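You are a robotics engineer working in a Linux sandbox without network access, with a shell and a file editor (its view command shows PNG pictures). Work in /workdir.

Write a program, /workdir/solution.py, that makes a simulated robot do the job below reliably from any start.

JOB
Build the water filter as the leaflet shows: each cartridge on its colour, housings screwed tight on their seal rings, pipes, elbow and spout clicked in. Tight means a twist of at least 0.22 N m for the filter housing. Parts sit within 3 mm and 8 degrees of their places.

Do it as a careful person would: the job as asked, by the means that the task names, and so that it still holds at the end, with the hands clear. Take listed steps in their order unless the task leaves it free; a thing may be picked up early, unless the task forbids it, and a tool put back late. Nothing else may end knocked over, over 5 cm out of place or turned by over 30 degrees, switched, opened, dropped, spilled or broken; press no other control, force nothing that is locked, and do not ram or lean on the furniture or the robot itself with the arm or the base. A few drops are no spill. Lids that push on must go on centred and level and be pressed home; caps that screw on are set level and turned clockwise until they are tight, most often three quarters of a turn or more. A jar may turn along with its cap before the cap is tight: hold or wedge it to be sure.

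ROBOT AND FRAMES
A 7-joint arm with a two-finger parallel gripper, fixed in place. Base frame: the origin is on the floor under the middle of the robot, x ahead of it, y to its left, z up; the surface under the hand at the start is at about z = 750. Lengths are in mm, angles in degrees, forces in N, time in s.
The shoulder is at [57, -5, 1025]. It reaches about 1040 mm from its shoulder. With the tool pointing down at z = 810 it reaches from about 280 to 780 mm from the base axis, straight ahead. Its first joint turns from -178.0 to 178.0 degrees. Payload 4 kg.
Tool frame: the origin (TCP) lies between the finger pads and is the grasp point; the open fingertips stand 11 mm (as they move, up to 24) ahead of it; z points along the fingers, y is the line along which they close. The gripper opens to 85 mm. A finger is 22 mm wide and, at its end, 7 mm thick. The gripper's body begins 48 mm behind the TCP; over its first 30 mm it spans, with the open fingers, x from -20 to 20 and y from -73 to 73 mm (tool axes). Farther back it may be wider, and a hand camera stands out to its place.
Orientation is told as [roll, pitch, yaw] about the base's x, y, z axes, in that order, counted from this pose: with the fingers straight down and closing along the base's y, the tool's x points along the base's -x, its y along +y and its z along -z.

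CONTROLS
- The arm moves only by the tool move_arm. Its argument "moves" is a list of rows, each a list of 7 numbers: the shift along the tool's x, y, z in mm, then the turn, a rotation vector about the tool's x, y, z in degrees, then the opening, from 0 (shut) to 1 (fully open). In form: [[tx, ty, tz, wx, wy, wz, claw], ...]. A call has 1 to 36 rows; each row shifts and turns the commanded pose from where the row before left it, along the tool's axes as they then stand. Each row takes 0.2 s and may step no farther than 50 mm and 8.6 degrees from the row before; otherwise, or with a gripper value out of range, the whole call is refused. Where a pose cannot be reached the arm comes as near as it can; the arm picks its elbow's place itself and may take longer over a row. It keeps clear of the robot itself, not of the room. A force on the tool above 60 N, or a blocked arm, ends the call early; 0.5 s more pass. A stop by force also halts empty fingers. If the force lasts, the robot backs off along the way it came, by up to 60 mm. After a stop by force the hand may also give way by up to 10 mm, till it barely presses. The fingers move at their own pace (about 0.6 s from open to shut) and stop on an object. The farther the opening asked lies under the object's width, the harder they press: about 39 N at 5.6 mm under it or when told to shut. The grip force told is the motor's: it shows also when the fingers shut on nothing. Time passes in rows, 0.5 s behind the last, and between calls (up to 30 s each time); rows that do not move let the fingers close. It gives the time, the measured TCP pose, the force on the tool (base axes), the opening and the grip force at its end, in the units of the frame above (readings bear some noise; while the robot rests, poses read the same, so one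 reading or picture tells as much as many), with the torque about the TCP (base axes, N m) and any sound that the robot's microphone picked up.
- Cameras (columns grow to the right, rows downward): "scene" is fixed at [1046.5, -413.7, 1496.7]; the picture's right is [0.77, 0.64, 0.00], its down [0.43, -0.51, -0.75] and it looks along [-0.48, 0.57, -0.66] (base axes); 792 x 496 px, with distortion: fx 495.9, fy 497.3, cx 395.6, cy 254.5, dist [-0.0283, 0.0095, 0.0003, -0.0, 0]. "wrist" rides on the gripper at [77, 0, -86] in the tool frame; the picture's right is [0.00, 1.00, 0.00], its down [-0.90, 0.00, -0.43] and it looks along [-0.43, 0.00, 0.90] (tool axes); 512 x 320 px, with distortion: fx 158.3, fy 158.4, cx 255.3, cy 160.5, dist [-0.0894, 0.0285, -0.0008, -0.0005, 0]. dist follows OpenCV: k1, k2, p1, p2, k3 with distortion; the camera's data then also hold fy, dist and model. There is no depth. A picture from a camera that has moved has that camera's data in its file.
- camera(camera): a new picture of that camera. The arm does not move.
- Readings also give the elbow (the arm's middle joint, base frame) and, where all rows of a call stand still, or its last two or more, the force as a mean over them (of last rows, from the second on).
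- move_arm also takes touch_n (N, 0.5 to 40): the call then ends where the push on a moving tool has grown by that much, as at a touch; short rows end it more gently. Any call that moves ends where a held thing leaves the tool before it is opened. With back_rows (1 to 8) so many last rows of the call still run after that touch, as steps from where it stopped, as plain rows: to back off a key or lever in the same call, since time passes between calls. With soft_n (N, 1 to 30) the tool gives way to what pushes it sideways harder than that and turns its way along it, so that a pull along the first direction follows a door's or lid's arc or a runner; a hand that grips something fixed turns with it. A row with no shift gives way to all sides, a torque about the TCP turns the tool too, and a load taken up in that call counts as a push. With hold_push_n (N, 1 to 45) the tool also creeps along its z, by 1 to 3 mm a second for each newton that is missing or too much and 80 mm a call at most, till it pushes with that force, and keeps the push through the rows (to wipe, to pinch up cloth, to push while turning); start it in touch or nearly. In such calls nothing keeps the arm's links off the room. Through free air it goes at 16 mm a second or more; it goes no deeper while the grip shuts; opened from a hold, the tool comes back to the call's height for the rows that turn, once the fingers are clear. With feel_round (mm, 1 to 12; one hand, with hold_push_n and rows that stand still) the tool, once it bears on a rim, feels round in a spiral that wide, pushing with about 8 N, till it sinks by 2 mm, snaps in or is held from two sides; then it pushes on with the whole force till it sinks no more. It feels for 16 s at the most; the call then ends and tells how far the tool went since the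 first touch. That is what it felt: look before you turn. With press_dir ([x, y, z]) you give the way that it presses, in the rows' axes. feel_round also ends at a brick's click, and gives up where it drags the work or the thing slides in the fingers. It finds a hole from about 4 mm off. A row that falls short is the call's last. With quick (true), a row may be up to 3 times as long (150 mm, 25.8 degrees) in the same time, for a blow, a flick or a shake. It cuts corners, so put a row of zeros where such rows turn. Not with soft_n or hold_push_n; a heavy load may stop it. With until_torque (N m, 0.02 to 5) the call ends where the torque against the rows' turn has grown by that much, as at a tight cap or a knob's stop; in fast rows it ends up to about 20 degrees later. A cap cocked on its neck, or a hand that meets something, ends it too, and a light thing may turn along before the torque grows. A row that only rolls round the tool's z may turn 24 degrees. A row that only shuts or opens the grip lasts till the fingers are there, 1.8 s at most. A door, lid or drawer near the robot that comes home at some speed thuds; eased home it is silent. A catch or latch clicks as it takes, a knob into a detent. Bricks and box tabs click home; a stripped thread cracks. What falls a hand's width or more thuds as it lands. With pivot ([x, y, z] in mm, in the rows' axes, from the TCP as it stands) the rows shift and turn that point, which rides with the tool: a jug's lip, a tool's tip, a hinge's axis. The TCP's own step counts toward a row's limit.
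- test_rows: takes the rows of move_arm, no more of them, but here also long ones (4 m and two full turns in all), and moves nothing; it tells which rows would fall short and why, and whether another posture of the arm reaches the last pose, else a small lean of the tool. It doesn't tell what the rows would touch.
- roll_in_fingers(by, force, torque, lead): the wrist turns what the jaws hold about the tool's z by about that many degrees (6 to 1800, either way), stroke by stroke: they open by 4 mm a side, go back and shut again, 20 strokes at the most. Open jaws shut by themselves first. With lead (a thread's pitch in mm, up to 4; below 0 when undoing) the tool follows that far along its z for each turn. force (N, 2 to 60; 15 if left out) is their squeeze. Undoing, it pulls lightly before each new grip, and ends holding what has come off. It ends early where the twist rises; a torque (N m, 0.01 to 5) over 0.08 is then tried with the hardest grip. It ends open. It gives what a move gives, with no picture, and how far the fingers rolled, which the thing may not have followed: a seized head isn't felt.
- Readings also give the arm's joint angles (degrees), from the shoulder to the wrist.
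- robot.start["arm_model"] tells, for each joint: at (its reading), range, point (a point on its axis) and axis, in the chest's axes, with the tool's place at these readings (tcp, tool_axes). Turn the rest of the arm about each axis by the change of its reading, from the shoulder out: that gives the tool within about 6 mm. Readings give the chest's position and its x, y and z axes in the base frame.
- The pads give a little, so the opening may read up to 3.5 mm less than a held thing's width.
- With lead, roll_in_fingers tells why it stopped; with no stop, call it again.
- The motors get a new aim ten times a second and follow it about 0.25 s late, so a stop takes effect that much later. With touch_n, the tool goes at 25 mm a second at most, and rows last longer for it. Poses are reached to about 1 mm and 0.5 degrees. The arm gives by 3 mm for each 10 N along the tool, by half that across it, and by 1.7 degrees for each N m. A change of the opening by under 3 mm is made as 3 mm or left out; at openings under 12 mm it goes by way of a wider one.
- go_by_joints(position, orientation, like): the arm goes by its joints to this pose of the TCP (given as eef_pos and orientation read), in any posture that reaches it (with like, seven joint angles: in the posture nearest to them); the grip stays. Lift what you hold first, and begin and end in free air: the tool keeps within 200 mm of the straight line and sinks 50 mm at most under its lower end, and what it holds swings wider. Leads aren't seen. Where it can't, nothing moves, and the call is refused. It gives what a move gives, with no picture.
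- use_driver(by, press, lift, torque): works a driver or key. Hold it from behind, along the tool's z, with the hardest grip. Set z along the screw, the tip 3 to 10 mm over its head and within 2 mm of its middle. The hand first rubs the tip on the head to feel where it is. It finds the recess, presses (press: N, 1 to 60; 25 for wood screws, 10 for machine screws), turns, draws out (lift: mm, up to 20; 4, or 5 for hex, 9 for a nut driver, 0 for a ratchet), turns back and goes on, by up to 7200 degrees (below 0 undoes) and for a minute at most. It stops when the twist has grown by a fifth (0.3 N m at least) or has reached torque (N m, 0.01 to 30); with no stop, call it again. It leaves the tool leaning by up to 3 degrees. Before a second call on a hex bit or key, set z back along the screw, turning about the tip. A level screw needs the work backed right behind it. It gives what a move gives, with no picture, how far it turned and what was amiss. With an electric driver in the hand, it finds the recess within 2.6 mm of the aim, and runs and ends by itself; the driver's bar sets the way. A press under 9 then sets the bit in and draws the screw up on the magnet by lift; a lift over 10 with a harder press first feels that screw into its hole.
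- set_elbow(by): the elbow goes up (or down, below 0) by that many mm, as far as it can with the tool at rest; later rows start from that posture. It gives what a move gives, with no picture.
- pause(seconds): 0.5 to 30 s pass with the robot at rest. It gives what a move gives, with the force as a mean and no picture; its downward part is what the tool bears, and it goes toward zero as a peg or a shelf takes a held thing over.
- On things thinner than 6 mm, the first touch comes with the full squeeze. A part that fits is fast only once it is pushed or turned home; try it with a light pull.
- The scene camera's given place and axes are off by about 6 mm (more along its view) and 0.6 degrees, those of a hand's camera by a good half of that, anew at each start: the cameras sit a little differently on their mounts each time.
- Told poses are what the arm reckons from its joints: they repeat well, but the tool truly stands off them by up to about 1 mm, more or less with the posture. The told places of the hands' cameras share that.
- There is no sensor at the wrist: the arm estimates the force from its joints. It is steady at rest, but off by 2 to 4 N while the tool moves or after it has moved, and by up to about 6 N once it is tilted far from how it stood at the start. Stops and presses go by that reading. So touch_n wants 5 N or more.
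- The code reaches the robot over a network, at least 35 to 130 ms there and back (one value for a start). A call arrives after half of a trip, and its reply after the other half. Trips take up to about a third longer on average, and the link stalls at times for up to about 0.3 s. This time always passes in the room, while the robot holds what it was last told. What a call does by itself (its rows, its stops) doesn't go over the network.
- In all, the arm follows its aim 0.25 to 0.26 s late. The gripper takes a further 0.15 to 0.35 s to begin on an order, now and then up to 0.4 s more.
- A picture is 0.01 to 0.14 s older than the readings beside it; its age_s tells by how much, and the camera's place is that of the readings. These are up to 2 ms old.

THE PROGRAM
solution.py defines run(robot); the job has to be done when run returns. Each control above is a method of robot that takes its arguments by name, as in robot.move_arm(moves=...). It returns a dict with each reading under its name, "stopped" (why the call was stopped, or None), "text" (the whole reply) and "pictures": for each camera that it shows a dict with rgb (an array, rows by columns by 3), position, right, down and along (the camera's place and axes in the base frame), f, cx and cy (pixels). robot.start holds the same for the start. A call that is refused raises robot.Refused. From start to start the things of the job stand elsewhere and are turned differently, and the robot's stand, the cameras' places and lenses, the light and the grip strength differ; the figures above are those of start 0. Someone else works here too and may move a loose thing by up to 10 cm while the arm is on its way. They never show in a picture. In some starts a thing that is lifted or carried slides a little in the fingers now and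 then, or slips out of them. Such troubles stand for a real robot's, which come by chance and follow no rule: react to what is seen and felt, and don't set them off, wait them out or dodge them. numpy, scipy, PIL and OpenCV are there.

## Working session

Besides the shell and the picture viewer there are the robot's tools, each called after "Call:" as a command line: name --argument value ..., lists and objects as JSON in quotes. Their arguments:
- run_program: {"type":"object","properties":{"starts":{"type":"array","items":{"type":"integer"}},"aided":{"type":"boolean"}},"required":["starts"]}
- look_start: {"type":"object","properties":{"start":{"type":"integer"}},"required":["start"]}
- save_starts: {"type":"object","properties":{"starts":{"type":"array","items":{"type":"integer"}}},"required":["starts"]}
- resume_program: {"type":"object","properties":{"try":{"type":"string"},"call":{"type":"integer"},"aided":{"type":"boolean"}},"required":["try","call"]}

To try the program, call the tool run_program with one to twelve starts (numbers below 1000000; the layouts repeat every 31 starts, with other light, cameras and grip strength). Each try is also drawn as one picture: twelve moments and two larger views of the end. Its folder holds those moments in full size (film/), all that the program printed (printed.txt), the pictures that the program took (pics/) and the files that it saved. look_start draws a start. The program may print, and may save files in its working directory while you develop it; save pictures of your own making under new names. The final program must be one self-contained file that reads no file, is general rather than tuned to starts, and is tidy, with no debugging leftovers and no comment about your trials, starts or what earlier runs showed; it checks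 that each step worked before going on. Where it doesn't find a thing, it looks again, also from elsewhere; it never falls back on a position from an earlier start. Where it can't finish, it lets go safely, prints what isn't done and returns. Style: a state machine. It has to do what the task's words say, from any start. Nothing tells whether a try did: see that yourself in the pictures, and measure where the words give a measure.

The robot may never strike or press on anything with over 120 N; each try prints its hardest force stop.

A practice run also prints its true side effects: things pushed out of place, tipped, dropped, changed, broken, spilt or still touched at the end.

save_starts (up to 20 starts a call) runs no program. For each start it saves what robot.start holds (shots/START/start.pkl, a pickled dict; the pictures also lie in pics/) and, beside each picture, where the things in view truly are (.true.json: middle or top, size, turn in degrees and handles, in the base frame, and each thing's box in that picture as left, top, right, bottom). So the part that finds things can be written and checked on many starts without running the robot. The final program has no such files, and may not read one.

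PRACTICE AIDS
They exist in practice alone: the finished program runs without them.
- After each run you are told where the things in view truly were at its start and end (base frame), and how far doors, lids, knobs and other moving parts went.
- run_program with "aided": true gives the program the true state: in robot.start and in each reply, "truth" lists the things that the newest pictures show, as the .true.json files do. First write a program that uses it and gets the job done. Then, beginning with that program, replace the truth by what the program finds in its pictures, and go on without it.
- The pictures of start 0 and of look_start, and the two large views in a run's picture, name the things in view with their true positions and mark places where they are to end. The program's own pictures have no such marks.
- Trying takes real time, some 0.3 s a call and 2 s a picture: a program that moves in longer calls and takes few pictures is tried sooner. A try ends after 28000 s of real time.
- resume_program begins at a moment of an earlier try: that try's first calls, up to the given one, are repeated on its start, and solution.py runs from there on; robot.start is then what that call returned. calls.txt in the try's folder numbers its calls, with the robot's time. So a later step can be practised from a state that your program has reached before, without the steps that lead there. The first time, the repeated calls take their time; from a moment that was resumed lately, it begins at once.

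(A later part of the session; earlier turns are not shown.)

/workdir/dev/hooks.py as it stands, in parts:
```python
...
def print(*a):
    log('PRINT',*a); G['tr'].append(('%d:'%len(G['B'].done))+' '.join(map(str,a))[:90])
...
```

Call:
run_program --starts '[427,428,429,430,431,432,433,434,435,436,437,438]'

```text
start 427: the program ran to its end; ended at 1622 s after 1114 calls; force stops 0; side effects: none; picture: runs/042_start427/film.png
truly, at the start (base frame, mm): filter base middle [656.0, 281.0, 781.0], turned -45.0 degrees; seal ring middle [484.0, 244.0, 766.0], turned -45.0 degrees; sediment cartridge middle [326.0, 375.0, 805.0], turned -43.0 degrees; seal ring middle [551.0, 177.0, 766.0], turned -45.0 degrees; carbon cartridge middle [387.0, 480.0, 805.0], turned -128.0 degrees; seal ring middle [618.0, 109.0, 766.0], turned -45.0 degrees; mineral cartridge middle [439.0, 393.0, 805.0], turned -160.0 degrees; filter housing middle [859.0, 160.0, 818.0], turned 118.0 degrees; filter housing middle [692.0, -20.0, 818.0], turned -157.0 degrees; filter housing middle [747.0, 63.0, 818.0], turned -142.0 degrees; link pipe middle [496.0, 460.0, 773.0], turned 120.0 degrees; link pipe middle [500.0, 580.0, 771.0], turned 9.0 degrees; inlet elbow middle [305.0, 465.0, 763.0], turned -144.0 degrees; filter spout middle [973.0, 36.0, 765.0], turned 119.0 degrees; filter kit tray middle [613.0, 239.0, 770.0], turned -45.0 degrees
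truly, at the end (base frame, mm): filter base middle [656.0, 280.0, 781.0], turned -46.0 degrees; seal ring middle [672.0, 295.0, 793.0], turned -62.0 degrees; sediment cartridge middle [613.0, 356.0, 841.0], turned -70.0 degrees; seal ring middle [731.0, 235.0, 793.0], turned -142.0 degrees; carbon cartridge middle [672.0, 296.0, 841.0], turned -158.0 degrees; seal ring middle [611.0, 356.0, 793.0], turned -69.0 degrees; mineral cartridge middle [731.0, 234.0, 841.0], turned -176.0 degrees; filter housing middle [731.0, 234.0, 859.0], turned 113.0 degrees; filter housing middle [612.0, 356.0, 859.0], turned -123.0 degrees; filter housing middle [671.0, 295.0, 859.0], turned -120.0 degrees; link pipe middle [596.0, 281.0, 812.0], turned 134.0 degrees; link pipe middle [655.0, 220.0, 811.0], turned -46.0 degrees; inlet elbow middle [526.0, 353.0, 812.0], turned -48.0 degrees; filter spout middle [702.0, 140.0, 865.0], turned -46.0 degrees; filter kit tray middle [614.0, 238.0, 770.0], turned -45.0 degrees; filter leaflet middle [808.0, 490.0, 883.0], turned -57.0 degrees
CARRY: the seal ring slipped out of the fingers
SCREW: a move ended early: out of reach
The water filter is built.

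start 428: the program ran to its end; ended at 1258 s after 864 calls; force stops 0; side effects: none; picture: runs/042_start428/film.png
truly, at the start (base frame, mm): filter base middle [532.0, 264.0, 781.0], turned -45.0 degrees; seal ring middle [361.0, 226.0, 766.0], turned -45.0 degrees; sediment cartridge middle [261.0, 286.0, 805.0], turned 178.0 degrees; seal ring middle [428.0, 159.0, 766.0], turned -45.0 degrees; carbon cartridge middle [212.0, 383.0, 805.0], turned -148.0 degrees; seal ring middle [495.0, 92.0, 766.0], turned -45.0 degrees; mineral cartridge middle [325.0, 365.0, 805.0], turned -95.0 degrees; filter housing middle [699.0, 130.0, 818.0], turned -22.0 degrees; filter housing middle [698.0, 2.0, 818.0], turned 99.0 degrees; filter housing middle [598.0, -66.0, 818.0], turned -155.0 degrees; link pipe middle [454.0, 573.0, 768.0], turned 134.0 degrees; link pipe middle [363.0, 412.0, 775.0], turned -45.0 degrees; inlet elbow middle [404.0, 264.0, 763.0], turned -51.0 degrees; filter spout middle [762.0, 52.0, 764.0], turned -65.0 degrees; filter kit tray middle [490.0, 221.0, 770.0], turned -45.0 degrees
truly, at the end (base frame, mm): filter base middle [531.0, 265.0, 781.0], turned -45.0 degrees; seal ring middle [486.0, 341.0, 793.0], turned -50.0 degrees; sediment cartridge middle [486.0, 340.0, 841.0], turned 173.0 degrees; seal ring middle [547.0, 280.0, 793.0], turned -62.0 degrees; carbon cartridge middle [547.0, 281.0, 841.0], turned 170.0 degrees; seal ring middle [606.0, 219.0, 793.0], turned -49.0 degrees; mineral cartridge middle [606.0, 220.0, 841.0], turned -128.0 degrees; filter housing middle [547.0, 280.0, 859.0], turned -17.0 degrees; filter housing middle [487.0, 340.0, 859.0], turned 142.0 degrees; filter housing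 middle [607.0, 220.0, 859.0], turned -134.0 degrees; link pipe middle [531.0, 205.0, 812.0], turned 135.0 degrees; link pipe middle [472.0, 265.0, 812.0], turned -45.0 degrees; inlet elbow middle [402.0, 337.0, 811.0], turned -48.0 degrees; filter spout middle [578.0, 126.0, 865.0], turned -45.0 degrees; filter kit tray middle [490.0, 222.0, 770.0], turned -45.0 degrees; filter leaflet middle [782.0, 351.0, 883.0], turned -48.0 degrees
The water filter is built.

start 429: the program ran to its end; ended at 1387 s after 916 calls; force stops 0; side effects: none; picture: runs/042_start429/film.png
truly, at the start (base frame, mm): filter base middle [462.0, 334.0, 781.0], turned -45.0 degrees; seal ring middle [290.0, 297.0, 766.0], turned -45.0 degrees; sediment cartridge middle [193.0, 445.0, 805.0], turned 27.0 degrees; seal ring middle [357.0, 230.0, 766.0], turned -45.0 degrees; carbon cartridge middle [256.0, 465.0, 805.0], turned 140.0 degrees; seal ring middle [424.0, 163.0, 766.0], turned -45.0 degrees; mineral cartridge middle [211.0, 530.0, 805.0], turned 63.0 degrees; filter housing middle [660.0, 169.0, 818.0], turned 43.0 degrees; filter housing middle [581.0, 25.0, 818.0], turned -129.0 degrees; filter housing middle [535.0, 117.0, 818.0], turned -77.0 degrees; link pipe middle [320.0, 520.0, 773.0], turned 162.0 degrees; link pipe middle [115.0, 515.0, 765.0], turned 116.0 degrees; inlet elbow middle [132.0, 406.0, 763.0], turned -165.0 degrees; filter spout middle [754.0, 89.0, 769.0], turned 125.0 degrees; filter kit tray middle [419.0, 292.0, 770.0], turned -45.0 degrees
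truly, at the end (base frame, mm): filter base middle [461.0, 335.0, 781.0], turned -45.0 degrees; seal ring middle [476.0, 350.0, 793.0], turned -67.0 degrees; sediment cartridge middle [415.0, 411.0, 841.0], turned 2.0 degrees; seal ring middle [536.0, 290.0, 793.0], turned -50.0 degrees; carbon cartridge middle [475.0, 351.0, 841.0], turned 116.0 degrees; seal ring middle [415.0, 410.0, 793.0], turned -23.0 degrees; mineral cartridge middle [536.0, 291.0, 841.0], turned 10.0 degrees; filter housing middle [416.0, 411.0, 859.0], turned 68.0 degrees; filter housing middle [476.0, 350.0, 859.0], turned -94.0 degrees; filter housing middle [536.0, 290.0, 859.0], turned -69.0 degrees; link pipe middle [401.0, 335.0, 811.0], turned 135.0 degrees; link pipe middle [461.0, 275.0, 811.0], turned -45.0 degrees; inlet elbow middle [331.0, 406.0, 811.0], turned -47.0 degrees; filter spout middle [508.0, 197.0, 865.0], turned -45.0 degrees; filter kit tray middle [419.0, 292.0, 770.0], turned -45.0 degrees; filter leaflet middle [666.0, 500.0, 883.0], turned -42.0 degrees
The water filter is built.

start 430: the program ran to its end; ended at 1336 s after 925 calls; force stops 0; side effects: none; picture: runs/042_start430/film.png
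truly, at the start (base frame, mm): filter base middle [493.0, 362.0, 781.0], turned -45.0 degrees; seal ring middle [321.0, 325.0, 766.0], turned -45.0 degrees; sediment cartridge middle [285.0, 558.0, 805.0], turned 143.0 degrees; seal ring middle [388.0, 258.0, 766.0], turned -45.0 degrees; carbon cartridge middle [329.0, 469.0, 805.0], turned -127.0 degrees; seal ring middle [456.0, 191.0, 766.0], turned -45.0 degrees; mineral cartridge middle [249.0, 479.0, 805.0], turned 91.0 degrees; filter housing middle [644.0, 220.0, 818.0], turned 17.0 degrees; filter housing middle [582.0, 68.0, 818.0], turned 115.0 degrees; filter housing middle [526.0, 140.0, 818.0], turned -128.0 degrees; link pipe middle [401.0, 534.0, 773.0], turned 59.0 degrees; link pipe middle [252.0, 614.0, 773.0], turned -120.0 degrees; inlet elbow middle [169.0, 406.0, 763.0], turned 123.0 degrees; filter spout middle [711.0, 183.0, 763.0], turned -89.0 degrees; filter kit tray middle [451.0, 320.0, 770.0], turned -45.0 degrees
truly, at the end (base frame, mm): filter base middle [492.0, 363.0, 781.0], turned -45.0 degrees; seal ring middle [567.0, 318.0, 793.0], turned -52.0 degrees; sediment cartridge middle [447.0, 439.0, 841.0], turned 115.0 degrees; seal ring middle [508.0, 377.0, 793.0], turned -69.0 degrees; carbon cartridge middle [507.0, 379.0, 841.0], turned -159.0 degrees; seal ring middle [448.0, 439.0, 793.0], turned -32.0 degrees; mineral cartridge middle [567.0, 319.0, 841.0], turned 58.0 degrees; filter housing middle [508.0, 378.0, 859.0], turned 26.0 degrees; filter housing middle [568.0, 318.0, 859.0], turned 132.0 degrees; filter housing middle [448.0, 439.0, 859.0], turned -112.0 degrees; link pipe middle [492.0, 303.0, 812.0], turned 135.0 degrees; link pipe middle [432.0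, 363.0, 811.0], turned 135.0 degrees; inlet elbow middle [362.0, 434.0, 812.0], turned -47.0 degrees; filter spout middle [538.0, 224.0, 865.0], turned -47.0 degrees; filter kit tray middle [450.0, 320.0, 770.0], turned -45.0 degrees; filter leaflet middle [708.0, 488.0, 883.0], turned -38.0 degrees
The water filter is built.

start 431: the program ran to its end; ended at 1451 s after 968 calls; force stops 0; side effects: none; picture: runs/042_start431/film.png
truly, at the start (base frame, mm): filter base middle [568.0, 370.0, 781.0], turned -45.0 degrees; seal ring middle [396.0, 332.0, 766.0], turned -45.0 degrees; sediment cartridge middle [334.0, 380.0, 805.0], turned 146.0 degrees; seal ring middle [463.0, 265.0, 766.0], turned -45.0 degrees; carbon cartridge middle [342.0, 548.0, 805.0], turned 104.0 degrees; seal ring middle [530.0, 198.0, 766.0], turned -45.0 degrees; mineral cartridge middle [206.0, 486.0, 805.0], turned 124.0 degrees; filter housing middle [731.0, 204.0, 818.0], turned -48.0 degrees; filter housing middle [745.0, 76.0, 818.0], turned 163.0 degrees; filter housing middle [586.0, 97.0, 818.0], turned 98.0 degrees; link pipe middle [473.0, 618.0, 771.0], turned -128.0 degrees; link pipe middle [381.0, 696.0, 771.0], turned -118.0 degrees; inlet elbow middle [303.0, 615.0, 768.0], turned 138.0 degrees; filter spout middle [890.0, 209.0, 758.0], turned 125.0 degrees; filter kit tray middle [525.0, 327.0, 770.0], turned -45.0 degrees
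truly, at the end (base frame, mm): filter base middle [568.0, 371.0, 781.0], turned -45.0 degrees; seal ring middle [522.0, 447.0, 793.0], turned -68.0 degrees; sediment cartridge middle [522.0, 446.0, 841.0], turned 131.0 degrees; seal ring middle [583.0, 386.0, 793.0], turned -51.0 degrees; carbon cartridge middle [583.0, 386.0, 841.0], turned 77.0 degrees; seal ring middle [643.0, 326.0, 793.0], turned -50.0 degrees; mineral cartridge middle [643.0, 327.0, 841.0], turned 91.0 degrees; filter housing middle [583.0, 386.0, 859.0], turned -48.0 degrees; filter housing middle [643.0, 326.0, 859.0], turned 177.0 degrees; filter housing middle [523.0, 446.0, 859.0], turned 120.0 degrees; link pipe middle [508.0, 371.0, 812.0], turned 135.0 degrees; link pipe middle [568.0, 311.0, 812.0], turned 135.0 degrees; inlet elbow middle [437.0, 442.0, 812.0], turned -46.0 degrees; filter spout middle [615.0, 232.0, 865.0], turned -45.0 degrees; filter kit tray middle [525.0, 328.0, 770.0], turned -45.0 degrees; filter leaflet middle [743.0, 566.0, 883.0], turned -42.0 degrees
The water filter is built.

start 432: the program ran to its end; ended at 1367 s after 921 calls; force stops 0; side effects: none; picture: runs/042_start432/film.png
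truly, at the start (base frame, mm): filter base middle [532.0, 264.0, 781.0], turned -45.0 degrees; seal ring middle [361.0, 226.0, 766.0], turned -45.0 degrees; sediment cartridge middle [327.0, 308.0, 805.0], turned 125.0 degrees; seal ring middle [428.0, 159.0, 766.0], turned -45.0 degrees; carbon cartridge middle [320.0, 397.0, 805.0], turned 132.0 degrees; seal ring middle [495.0, 92.0, 766.0], turned -45.0 degrees; mineral cartridge middle [208.0, 406.0, 805.0], turned 61.0 degrees; filter housing middle [687.0, 126.0, 818.0], turned -139.0 degrees; filter housing middle [584.0, 38.0, 818.0], turned 34.0 degrees; filter housing middle [675.0, -67.0, 818.0], turned 81.0 degrees; link pipe middle [407.0, 412.0, 773.0], turned 81.0 degrees; link pipe middle [392.0, 279.0, 773.0], turned 130.0 degrees; inlet elbow middle [120.0, 340.0, 758.0], turned -109.0 degrees; filter spout middle [600.0, -96.0, 766.0], turned -53.0 degrees; filter kit tray middle [490.0, 221.0, 770.0], turned -45.0 degrees
truly, at the end (base frame, mm): filter base middle [534.0, 265.0, 781.0], turned -45.0 degrees; seal ring middle [549.0, 280.0, 793.0], turned -63.0 degrees; sediment cartridge middle [490.0, 341.0, 841.0], turned 124.0 degrees; seal ring middle [609.0, 220.0, 793.0], turned -84.0 degrees; carbon cartridge middle [550.0, 281.0, 841.0], turned 101.0 degrees; seal ring middle [489.0, 341.0, 793.0], turned -49.0 degrees; mineral cartridge middle [610.0, 220.0, 841.0], turned 7.0 degrees; filter housing middle [489.0, 341.0, 859.0], turned -115.0 degrees; filter housing middle [549.0, 281.0, 859.0], turned 45.0 degrees; filter housing middle [609.0, 220.0, 859.0], turned 88.0 degrees; link pipe middle [474.0, 266.0, 811.0], turned 135.0 degrees; link pipe middle [534.0, 205.0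, 811.0], turned 135.0 degrees; inlet elbow middle [404.0, 337.0, 811.0], turned -47.0 degrees; filter spout middle [580.0, 126.0, 865.0], turned -47.0 degrees; filter kit tray middle [490.0, 222.0, 770.0], turned -45.0 degrees; filter leaflet middle [733.0, 426.0, 883.0], turned -46.0 degrees
CARRY: the elbow slipped out of the fingers
The water filter is built.

start 433: the program ran to its end; ended at 1229 s after 830 calls; force stops 0; side effects: none; picture: runs/042_start433/film.png
truly, at the start (base frame, mm): filter base middle [561.0, 225.0, 781.0], turned -46.0 degrees; seal ring middle [388.0, 191.0, 766.0], turned -46.0 degrees; sediment cartridge middle [307.0, 279.0, 805.0], turned -46.0 degrees; seal ring middle [454.0, 123.0, 766.0], turned -46.0 degrees; carbon cartridge middle [277.0, 422.0, 805.0], turned -145.0 degrees; seal ring middle [520.0, 54.0, 766.0], turned -46.0 degrees; mineral cartridge middle [237.0, 337.0, 805.0], turned -46.0 degrees; filter housing middle [792.0, 74.0, 818.0], turned -36.0 degrees; filter housing middle [675.0, -102.0, 818.0], turned 175.0 degrees; filter housing middle [605.0, 5.0, 818.0], turned -23.0 degrees; link pipe middle [459.0, 417.0, 775.0], turned -83.0 degrees; link pipe middle [247.0, 217.0, 771.0], turned 66.0 degrees; inlet elbow middle [336.0, 346.0, 763.0], turned -159.0 degrees; filter spout middle [558.0, -51.0, 766.0], turned -150.0 degrees
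truly, at the end (base frame, mm): filter base middle [561.0, 225.0, 781.0], turned -46.0 degrees; seal ring middle [577.0, 240.0, 793.0], turned -63.0 degrees; sediment cartridge middle [517.0, 301.0, 841.0], turned -70.0 degrees; seal ring middle [517.0, 302.0, 793.0], turned -69.0 degrees; carbon cartridge middle [577.0, 240.0, 841.0], turned -164.0 degrees; seal ring middle [635.0, 180.0, 793.0], turned -69.0 degrees; mineral cartridge middle [636.0, 178.0, 841.0], turned -87.0 degrees; filter housing middle [635.0, 179.0, 859.0], turned -59.0 degrees; filter housing middle [518.0, 302.0, 859.0], turned -155.0 degrees; filter housing middle [577.0, 241.0, 859.0], turned 2.0 degrees; link pipe middle [501.0, 227.0, 812.0], turned -46.0 degrees; link pipe middle [560.0, 166.0, 811.0], turned 134.0 degrees; inlet elbow middle [432.0, 299.0, 811.0], turned -46.0 degrees; filter spout middle [607.0, 86.0, 865.0], turned -45.0 degrees; filter kit tray middle [517.0, 184.0, 770.0], turned -46.0 degrees; filter leaflet middle [754.0, 412.0, 883.0], turned -38.0 degrees
The water filter is built.

start 434: the program ran to its end; ended at 1602 s after 1056 calls; force stops 0; side effects: none; picture: runs/042_start434/film.png
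truly, at the start (base frame, mm): filter base middle [637.0, 296.0, 781.0], turned -46.0 degrees; seal ring middle [465.0, 260.0, 766.0], turned -46.0 degrees; sediment cartridge middle [415.0, 374.0, 805.0], turned 34.0 degrees; seal ring middle [531.0, 193.0, 766.0], turned -46.0 degrees; carbon cartridge middle [383.0, 532.0, 805.0], turned -155.0 degrees; seal ring middle [598.0, 125.0, 766.0], turned -46.0 degrees; mineral cartridge middle [295.0, 381.0, 805.0], turned 29.0 degrees; filter housing middle [865.0, 148.0, 818.0], turned 127.0 degrees; filter housing middle [756.0, 102.0, 818.0], turned 76.0 degrees; filter housing middle [718.0, -25.0, 818.0], turned -10.0 degrees; link pipe middle [536.0, 577.0, 769.0], turned -122.0 degrees; link pipe middle [426.0, 306.0, 773.0], turned -122.0 degrees; inlet elbow middle [375.0, 466.0, 763.0], turned 71.0 degrees; filter spout middle [919.0, 46.0, 761.0], turned -122.0 degrees; filter kit tray middle [594.0, 254.0, 770.0], turned -46.0 degrees
truly, at the end (base frame, mm): filter base middle [636.0, 295.0, 781.0], turned -46.0 degrees; seal ring middle [710.0, 250.0, 793.0], turned -118.0 degrees; sediment cartridge middle [593.0, 371.0, 841.0], turned 169.0 degrees; carbon cartridge middle [652.0, 310.0, 841.0], turned 177.0 degrees; seal ring middle [592.0, 371.0, 793.0], turned -61.0 degrees; mineral cartridge middle [711.0, 248.0, 841.0], turned -4.0 degrees; filter housing middle [711.0, 249.0, 859.0], turned 121.0 degrees; filter housing middle [652.0, 310.0, 859.0], turned 93.0 degrees; filter housing middle [593.0, 372.0, 859.0], turned 21.0 degrees; link pipe middle [636.0, 235.0, 811.0], turned 134.0 degrees; link pipe middle [576.0, 296.0, 811.0], turned -46.0 degrees; inlet elbow middle [507.0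, 368.0, 811.0], turned -44.0 degrees; filter spout middle [681.0, 156.0, 865.0], turned -46.0 degrees; filter kit tray middle [594.0, 254.0, 770.0], turned -46.0 degrees; filter leaflet middle [821.0, 488.0, 883.0], turned -39.0 degrees
CARRY: the sediment cartridge slipped out of the fingers
CARRY: the seal ring slipped out of the fingers
CARRY: the sediment cartridge slipped out of the fingers
The water filter is built.

start 435: the program ran to its end; ended at 1400 s after 796 calls; force stops 0; side effects: none; picture: runs/042_start435/film.png
truly, at the start (base frame, mm): filter base middle [658.0, 359.0, 781.0], turned 133.0 degrees; seal ring middle [423.0, 366.0, 766.0], turned -47.0 degrees; sediment cartridge middle [443.0, 665.0, 805.0], turned 174.0 degrees; seal ring middle [488.0, 297.0, 766.0], turned -47.0 degrees; carbon cartridge middle [360.0, 470.0, 805.0], turned 25.0 degrees; seal ring middle [553.0, 228.0, 766.0], turned -47.0 degrees; mineral cartridge middle [239.0, 522.0, 805.0], turned 74.0 degrees; filter housing middle [902.0, 332.0, 813.0], turned -168.0 degrees; filter housing middle [781.0, 154.0, 818.0], turned -27.0 degrees; filter housing middle [667.0, 122.0, 818.0], turned 179.0 degrees; link pipe middle [502.0, 521.0, 773.0], turned -40.0 degrees; link pipe middle [330.0, 663.0, 771.0], turned 3.0 degrees; inlet elbow middle [350.0, 400.0, 763.0], turned 125.0 degrees; filter spout middle [855.0, 238.0, 763.0], turned 5.0 degrees
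truly, at the end (base frame, mm): filter base middle [655.0, 356.0, 781.0], turned 134.0 degrees; seal ring middle [341.0, 598.0, 757.0], turned -132.0 degrees; sediment cartridge middle [443.0, 665.0, 805.0], turned 174.0 degrees; seal ring middle [639.0, 341.0, 793.0], turned -62.0 degrees; carbon cartridge middle [360.0, 470.0, 805.0], turned 25.0 degrees; seal ring middle [697.0, 280.0, 793.0], turned -111.0 degrees; mineral cartridge middle [239.0, 522.0, 805.0], turned 74.0 degrees; filter housing middle [902.0, 332.0, 813.0], turned -168.0 degrees; filter housing middle [781.0, 154.0, 818.0], turned -27.0 degrees; filter housing middle [667.0, 122.0, 818.0], turned 179.0 degrees; link pipe middle [715.0, 355.0, 811.0], turned -46.0 degrees; link pipe middle [655.0, 416.0, 812.0], turned -46.0 degrees; inlet elbow middle [784.0, 283.0, 811.0], turned 132.0 degrees; filter spout middle [855.0, 238.0, 763.0], turned 9.0 degrees; filter kit tray middle [552.0, 357.0, 770.0], turned -47.0 degrees; filter leaflet middle [772.0, 608.0, 883.0], turned -38.0 degrees
CHECK: the seal ring is not in its seat
PLAN: the seal ring has been tried too often
Not done: seal ring, sediment cartridge, carbon cartridge, mineral cartridge, housing, housing, housing, spout

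start 436: the program ran to its end; ended at 1668 s after 1184 calls; force stops 0; side effects: none; picture: runs/042_start436/film.png
truly, at the start (base frame, mm): filter base middle [513.0, 273.0, 781.0], turned -45.0 degrees; seal ring middle [341.0, 237.0, 766.0], turned -45.0 degrees; sediment cartridge middle [258.0, 282.0, 805.0], turned -65.0 degrees; seal ring middle [407.0, 169.0, 766.0], turned -45.0 degrees; carbon cartridge middle [323.0, 409.0, 805.0], turned 129.0 degrees; seal ring middle [474.0, 102.0, 766.0], turned -45.0 degrees; mineral cartridge middle [194.0, 353.0, 805.0], turned 13.0 degrees; filter housing middle [660.0, 130.0, 818.0], turned -46.0 degrees; filter housing middle [670.0, -38.0, 818.0], turned -153.0 degrees; filter housing middle [609.0, 79.0, 818.0], turned -40.0 degrees; link pipe middle [427.0, 484.0, 773.0], turned -50.0 degrees; link pipe middle [306.0, 477.0, 773.0], turned 35.0 degrees; inlet elbow middle [271.0, 515.0, 763.0], turned -160.0 degrees; filter spout middle [741.0, 132.0, 769.0], turned 12.0 degrees; filter kit tray middle [470.0, 231.0, 770.0], turned -45.0 degrees
truly, at the end (base frame, mm): filter base middle [513.0, 273.0, 781.0], turned -46.0 degrees; seal ring middle [587.0, 228.0, 793.0], turned -25.0 degrees; sediment cartridge middle [469.0, 350.0, 841.0], turned -80.0 degrees; seal ring middle [528.0, 289.0, 793.0], turned -53.0 degrees; carbon cartridge middle [528.0, 289.0, 841.0], turned 106.0 degrees; seal ring middle [469.0, 349.0, 793.0], turned -68.0 degrees; mineral cartridge middle [587.0, 228.0, 841.0], turned -35.0 degrees; filter housing middle [528.0, 289.0, 859.0], turned -38.0 degrees; filter housing middle [469.0, 349.0, 859.0], turned -118.0 degrees; filter housing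 middle [588.0, 228.0, 859.0], turned -26.0 degrees; link pipe middle [453.0, 274.0, 811.0], turned -46.0 degrees; link pipe middle [512.0, 214.0, 812.0], turned -46.0 degrees; inlet elbow middle [383.0, 346.0, 811.0], turned -47.0 degrees; filter spout middle [557.0, 134.0, 865.0], turned -47.0 degrees; filter kit tray middle [470.0, 231.0, 770.0], turned -45.0 degrees; filter leaflet middle [730.0, 430.0, 883.0], turned -37.0 degrees
CARRY: the seal ring slipped out of the fingers
PICK: the fingers closed to 0 mm, not on the seal ring
CARRY: the mineral cartridge slipped out of the fingers
CARRY: the housing slipped out of the fingers
The water filter is built.

start 437: the program ran to its end; ended at 1344 s after 923 calls; force stops 0; side effects: none; picture: runs/042_start437/film.png
truly, at the start (base frame, mm): filter base middle [643.0, 210.0, 781.0], turned -44.0 degrees; seal ring middle [472.0, 170.0, 766.0], turned -44.0 degrees; sediment cartridge middle [434.0, 416.0, 805.0], turned -81.0 degrees; seal ring middle [540.0, 104.0, 766.0], turned -44.0 degrees; carbon cartridge middle [432.0, 303.0, 805.0], turned -31.0 degrees; seal ring middle [608.0, 38.0, 766.0], turned -44.0 degrees; mineral cartridge middle [341.0, 324.0, 805.0], turned 66.0 degrees; filter housing middle [810.0, 84.0, 818.0], turned -102.0 degrees; filter housing middle [834.0, -45.0, 818.0], turned -44.0 degrees; filter housing middle [755.0, -75.0, 818.0], turned 115.0 degrees; link pipe middle [588.0, 534.0, 768.0], turned -174.0 degrees; link pipe middle [443.0, 559.0, 764.0], turned 133.0 degrees; inlet elbow middle [396.0, 164.0, 765.0], turned 119.0 degrees; filter spout middle [856.0, 13.0, 763.0], turned -13.0 degrees; filter kit tray middle [601.0, 167.0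, 770.0], turned -44.0 degrees
truly, at the end (base frame, mm): filter base middle [643.0, 210.0, 781.0], turned -44.0 degrees; seal ring middle [720.0, 166.0, 793.0], turned -71.0 degrees; sediment cartridge middle [597.0, 284.0, 841.0], turned -93.0 degrees; seal ring middle [659.0, 226.0, 793.0], turned -80.0 degrees; carbon cartridge middle [659.0, 225.0, 841.0], turned -55.0 degrees; seal ring middle [597.0, 284.0, 793.0], turned -68.0 degrees; mineral cartridge middle [719.0, 167.0, 841.0], turned 32.0 degrees; filter housing middle [720.0, 167.0, 859.0], turned -101.0 degrees; filter housing middle [658.0, 226.0, 859.0], turned -32.0 degrees; filter housing middle [597.0, 285.0, 859.0], turned 147.0 degrees; link pipe middle [583.0, 209.0, 812.0], turned 136.0 degrees; link pipe middle [644.0, 150.0, 811.0], turned -44.0 degrees; inlet elbow middle [512.0, 279.0, 811.0], turned -44.0 degrees; filter spout middle [693.0, 72.0, 865.0], turned -44.0 degrees; filter kit tray middle [601.0, 167.0, 770.0], turned -44.0 degrees; filter leaflet middle [865.0, 315.0, 883.0], turned -46.0 degrees
CARRY: the carbon cartridge slipped out of the fingers
The water filter is built.

start 438: the program ran to its end; ended at 1383 s after 948 calls; force stops 0; side effects: none; picture: runs/042_start438/film.png
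truly, at the start (base frame, mm): filter base middle [603.0, 264.0, 781.0], turned -45.0 degrees; seal ring middle [431.0, 226.0, 766.0], turned -45.0 degrees; sediment cartridge middle [387.0, 348.0, 805.0], turned -169.0 degrees; seal ring middle [499.0, 159.0, 766.0], turned -45.0 degrees; carbon cartridge middle [371.0, 477.0, 805.0], turned 10.0 degrees; seal ring middle [566.0, 92.0, 766.0], turned -45.0 degrees; mineral cartridge middle [276.0, 400.0, 805.0], turned -54.0 degrees; filter housing middle [796.0, 148.0, 818.0], turned -160.0 degrees; filter housing middle [814.0, 16.0, 818.0], turned -24.0 degrees; filter housing middle [696.0, -60.0, 818.0], turned 33.0 degrees; link pipe middle [502.0, 516.0, 771.0], turned 12.0 degrees; link pipe middle [269.0, 267.0, 768.0], turned 130.0 degrees; inlet elbow middle [318.0, 298.0, 763.0], turned 167.0 degrees; filter spout middle [595.0, -13.0, 766.0], turned -52.0 degrees; filter kit tray middle [561.0, 221.0, 770.0], turned -45.0 degrees
truly, at the end (base frame, mm): filter base middle [603.0, 263.0, 781.0], turned -45.0 degrees; seal ring middle [558.0, 338.0, 793.0], turned -58.0 degrees; sediment cartridge middle [557.0, 338.0, 841.0], turned 167.0 degrees; seal ring middle [678.0, 219.0, 793.0], turned -66.0 degrees; carbon cartridge middle [619.0, 278.0, 841.0], turned 10.0 degrees; seal ring middle [618.0, 279.0, 793.0], turned -55.0 degrees; mineral cartridge middle [679.0, 218.0, 841.0], turned -100.0 degrees; filter housing middle [678.0, 218.0, 859.0], turned -161.0 degrees; filter housing middle [618.0, 278.0, 859.0], turned 5.0 degrees; filter housing middle [558.0, 339.0, 859.0], turned 63.0 degrees; link pipe middle [603.0, 203.0, 811.0], turned -45.0 degrees; link pipe middle [543.0, 263.0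, 811.0], turned 135.0 degrees; inlet elbow middle [472.0, 334.0, 812.0], turned -45.0 degrees; filter spout middle [650.0, 124.0, 865.0], turned -46.0 degrees; filter kit tray middle [561.0, 221.0, 770.0], turned -45.0 degrees; filter leaflet middle [808.0, 391.0, 883.0], turned -49.0 degrees
CARRY: the elbow slipped out of the fingers
CARRY: the carbon cartridge slipped out of the fingers
The water filter is built.
```

```bash
cd /workdir; cmp solution.py final_042.py && echo same; ls runs/042_start435 runs/042_start435/film | head -40; cat runs/042_start435/printed.txt | tail -30; ls runs/042_start434/pics | tail -80 | tr '\n' ' '
```

```text
same
runs/042_start435:
calls.txt
film
film.png
pics
printed.txt
solution.py

runs/042_start435/film:
00_0s.png
01_31s.png
02_100s.png
03_146s.png
04_227s.png
05_319s.png
06_492s.png
07_677s.png
08_838s.png
09_990s.png
10_1248s.png
11_1400s.png
CHECK: the seal ring is not in its seat
PLAN: the seal ring has been tried too often
Not done: seal ring, sediment cartridge, carbon cartridge, mineral cartridge, housing, housing, housing, spout
710_wrist.json 710_wrist.png 714_wrist.json 714_wrist.png 717_wrist.json 717_wrist.png 722_wrist.json 722_wrist.png 730_wrist.json 730_wrist.png 735_wrist.json 735_wrist.png 738_wrist.json 738_wrist.png 754_wrist.json 754_wrist.png 757_wrist.json 757_wrist.png 761_wrist.json 761_wrist.png 764_wrist.json 764_wrist.png 769_wrist.json 769_wrist.png 776_wrist.json 776_wrist.png 780_wrist.json 780_wrist.png 784_wrist.json 784_wrist.png 787_wrist.json 787_wrist.png 800_wrist.json 800_wrist.png 803_wrist.json 803_wrist.png 838_wrist.json 838_wrist.png 841_wrist.json 841_wrist.png 845_wrist.json 845_wrist.png 848_wrist.json 848_wrist.png 852_wrist.json 852_wrist.png 859_wrist.json 859_wrist.png 863_wrist.json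 863_wrist.png 867_wrist.json 867_wrist.png 870_wrist.json 870_wrist.png 884_wrist.json 884_wrist.png 887_wrist.json 887_wrist.png 924_wrist.json 924_wrist.png 927_wrist.json 927_wrist.png 931_wrist.json 931_wrist.png 934_wrist.json 934_wrist.png 939_wrist.json 939_wrist.png 946_wrist.json 946_wrist.png 950_wrist.json 950_wrist.png 955_wrist.json 955_wrist.png 958_wrist.json 958_wrist.png 971_wrist.json 971_wrist.png 974_wrist.json 974_wrist.png 
```

View /workdir/runs/042_start435/film.png

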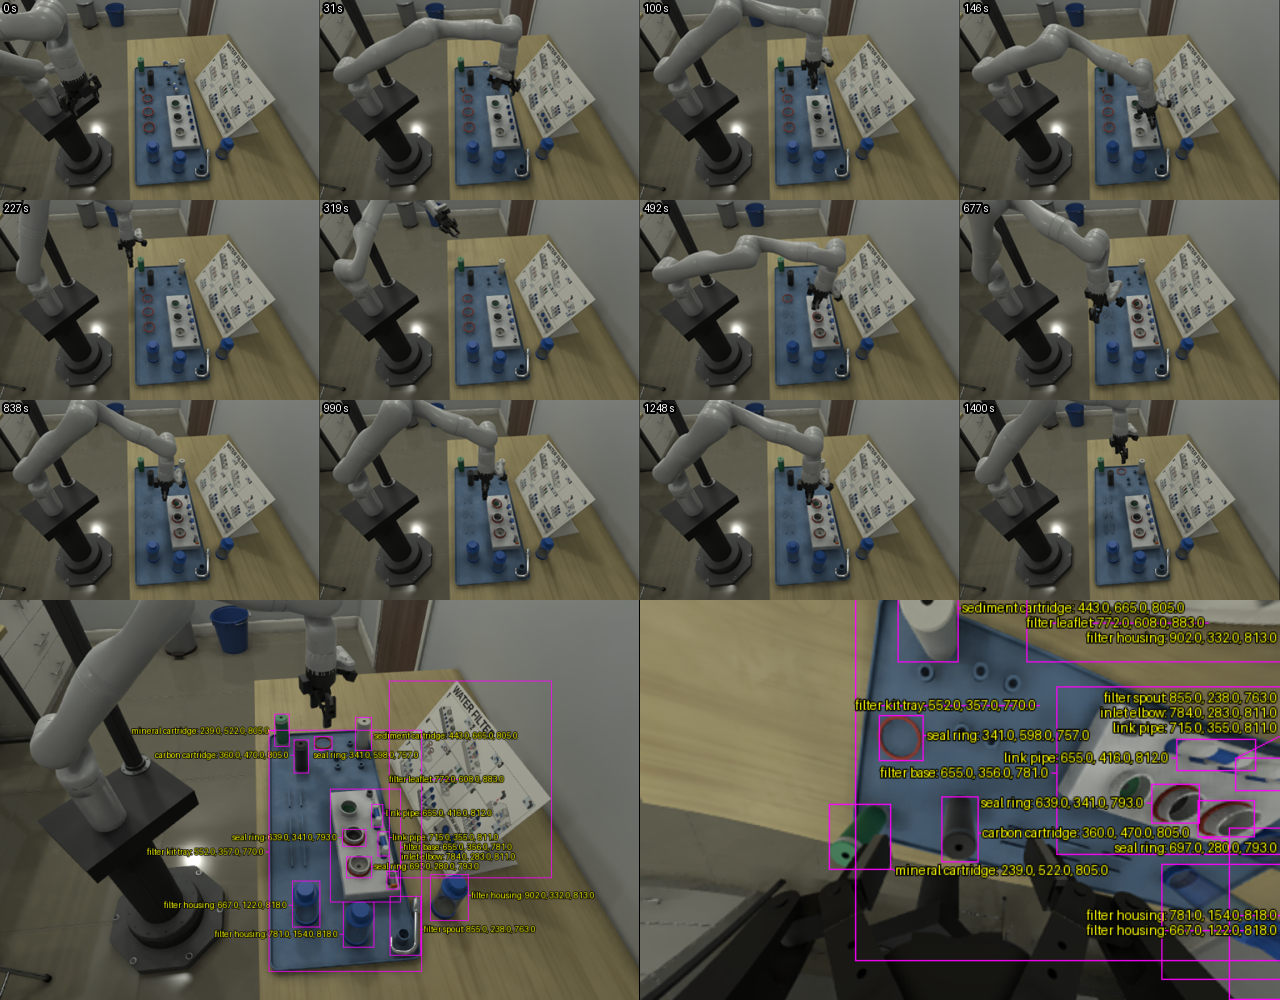

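```bash
cd /workdir; cat runs/042_start434/printed.txt | tail -20; python3 - <<'E'
import glob,os,cv2,numpy as np
fs=sorted(glob.glob('runs/042_start434/pics/*_wrist.png'),key=lambda f:int(os.path.basename(f).split('_')[0]))
fs=[f for f in fs if 640<=int(os.path.basename(f).split('_')[0])<=890]
print(len(fs))
step=max(1,len(fs)//20)
sel=fs[::step][-20:]
T=[]
for f in sel:
    im=cv2.imread(f); im=cv2.resize(im,(400,250)); cv2.putText(im,os.path.basename(f)[:4],(5,20),0,0.7,(0,255,255),2); T.append(im)
while len(T)%4: T.append(np.zeros_like(T[0]))
cv2.imwrite('chk434_sheet.png',np.vstack([np.hstack(T[i:i+4]) for i in range(0,len(T),4)]))
E
```

```text
CARRY: the sediment cartridge slipped out of the fingers
CARRY: the seal ring slipped out of the fingers
CARRY: the sediment cartridge slipped out of the fingers
The water filter is built.
39
```

View /workdir/chk434_sheet.png

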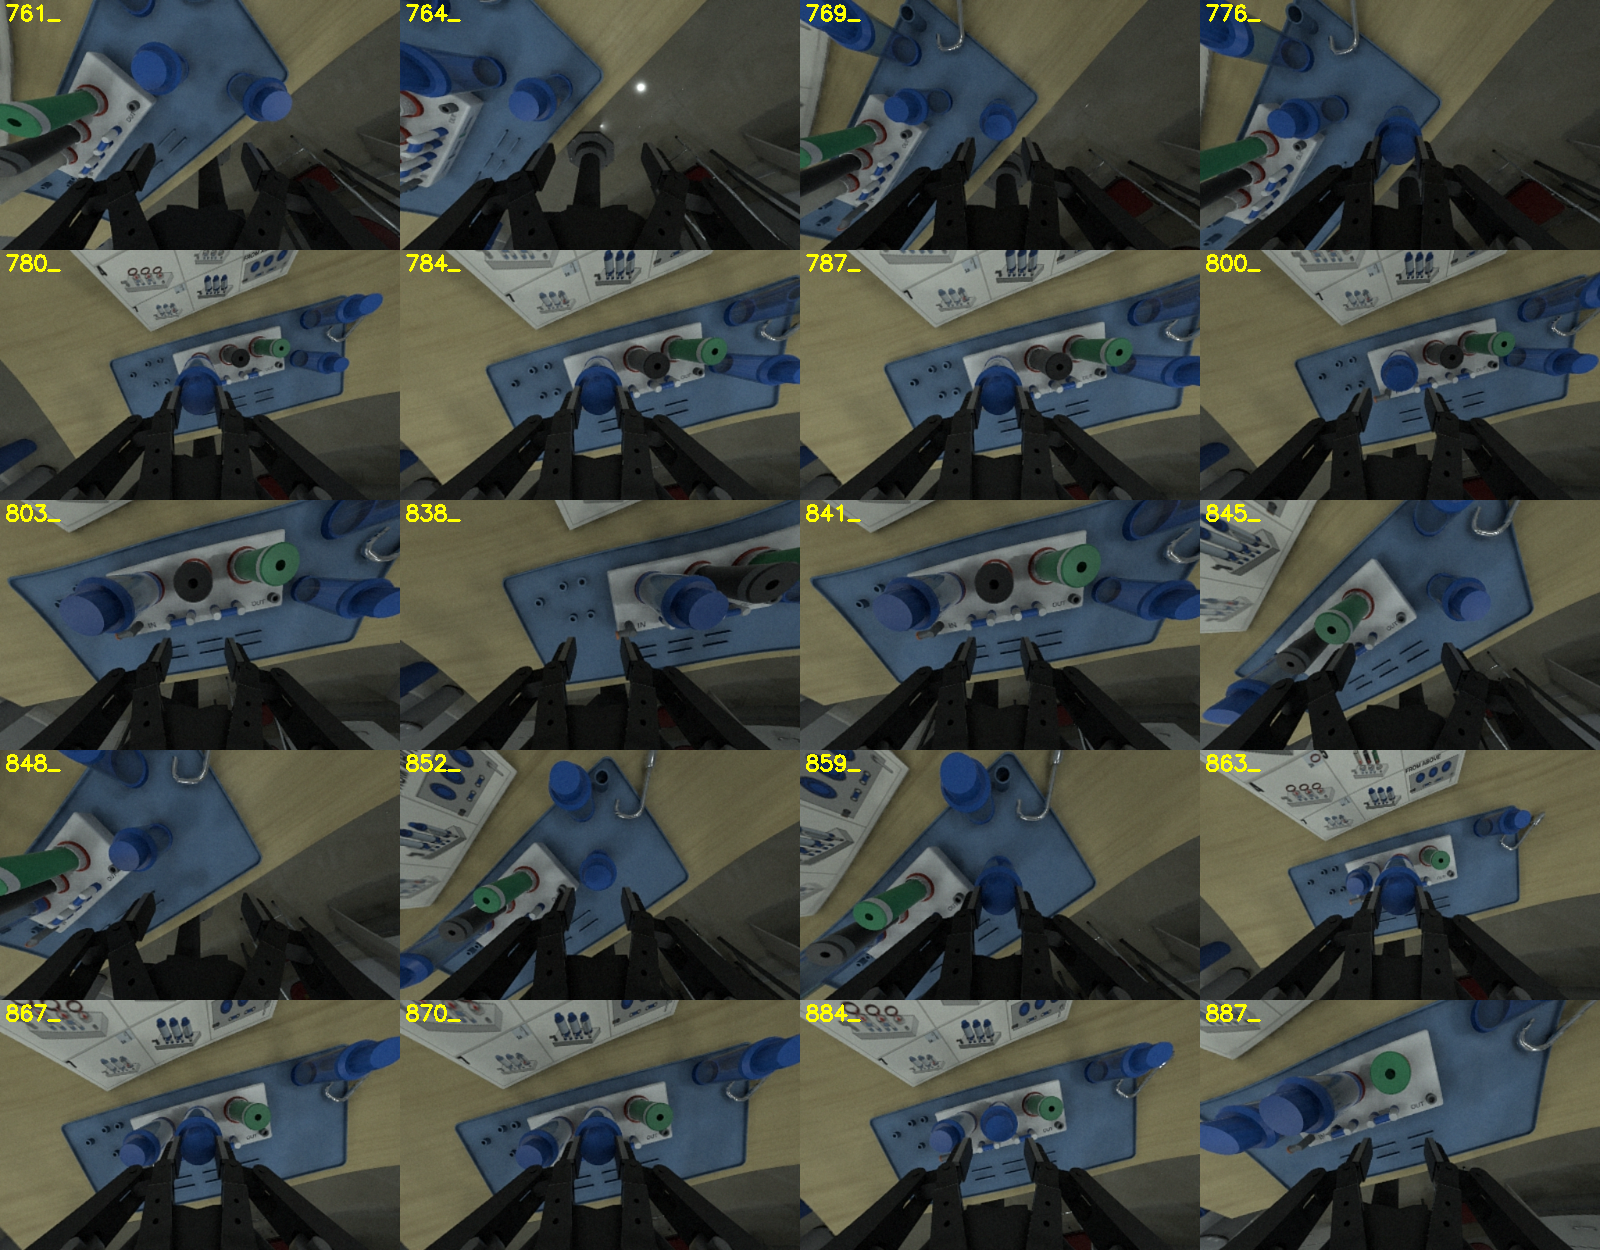

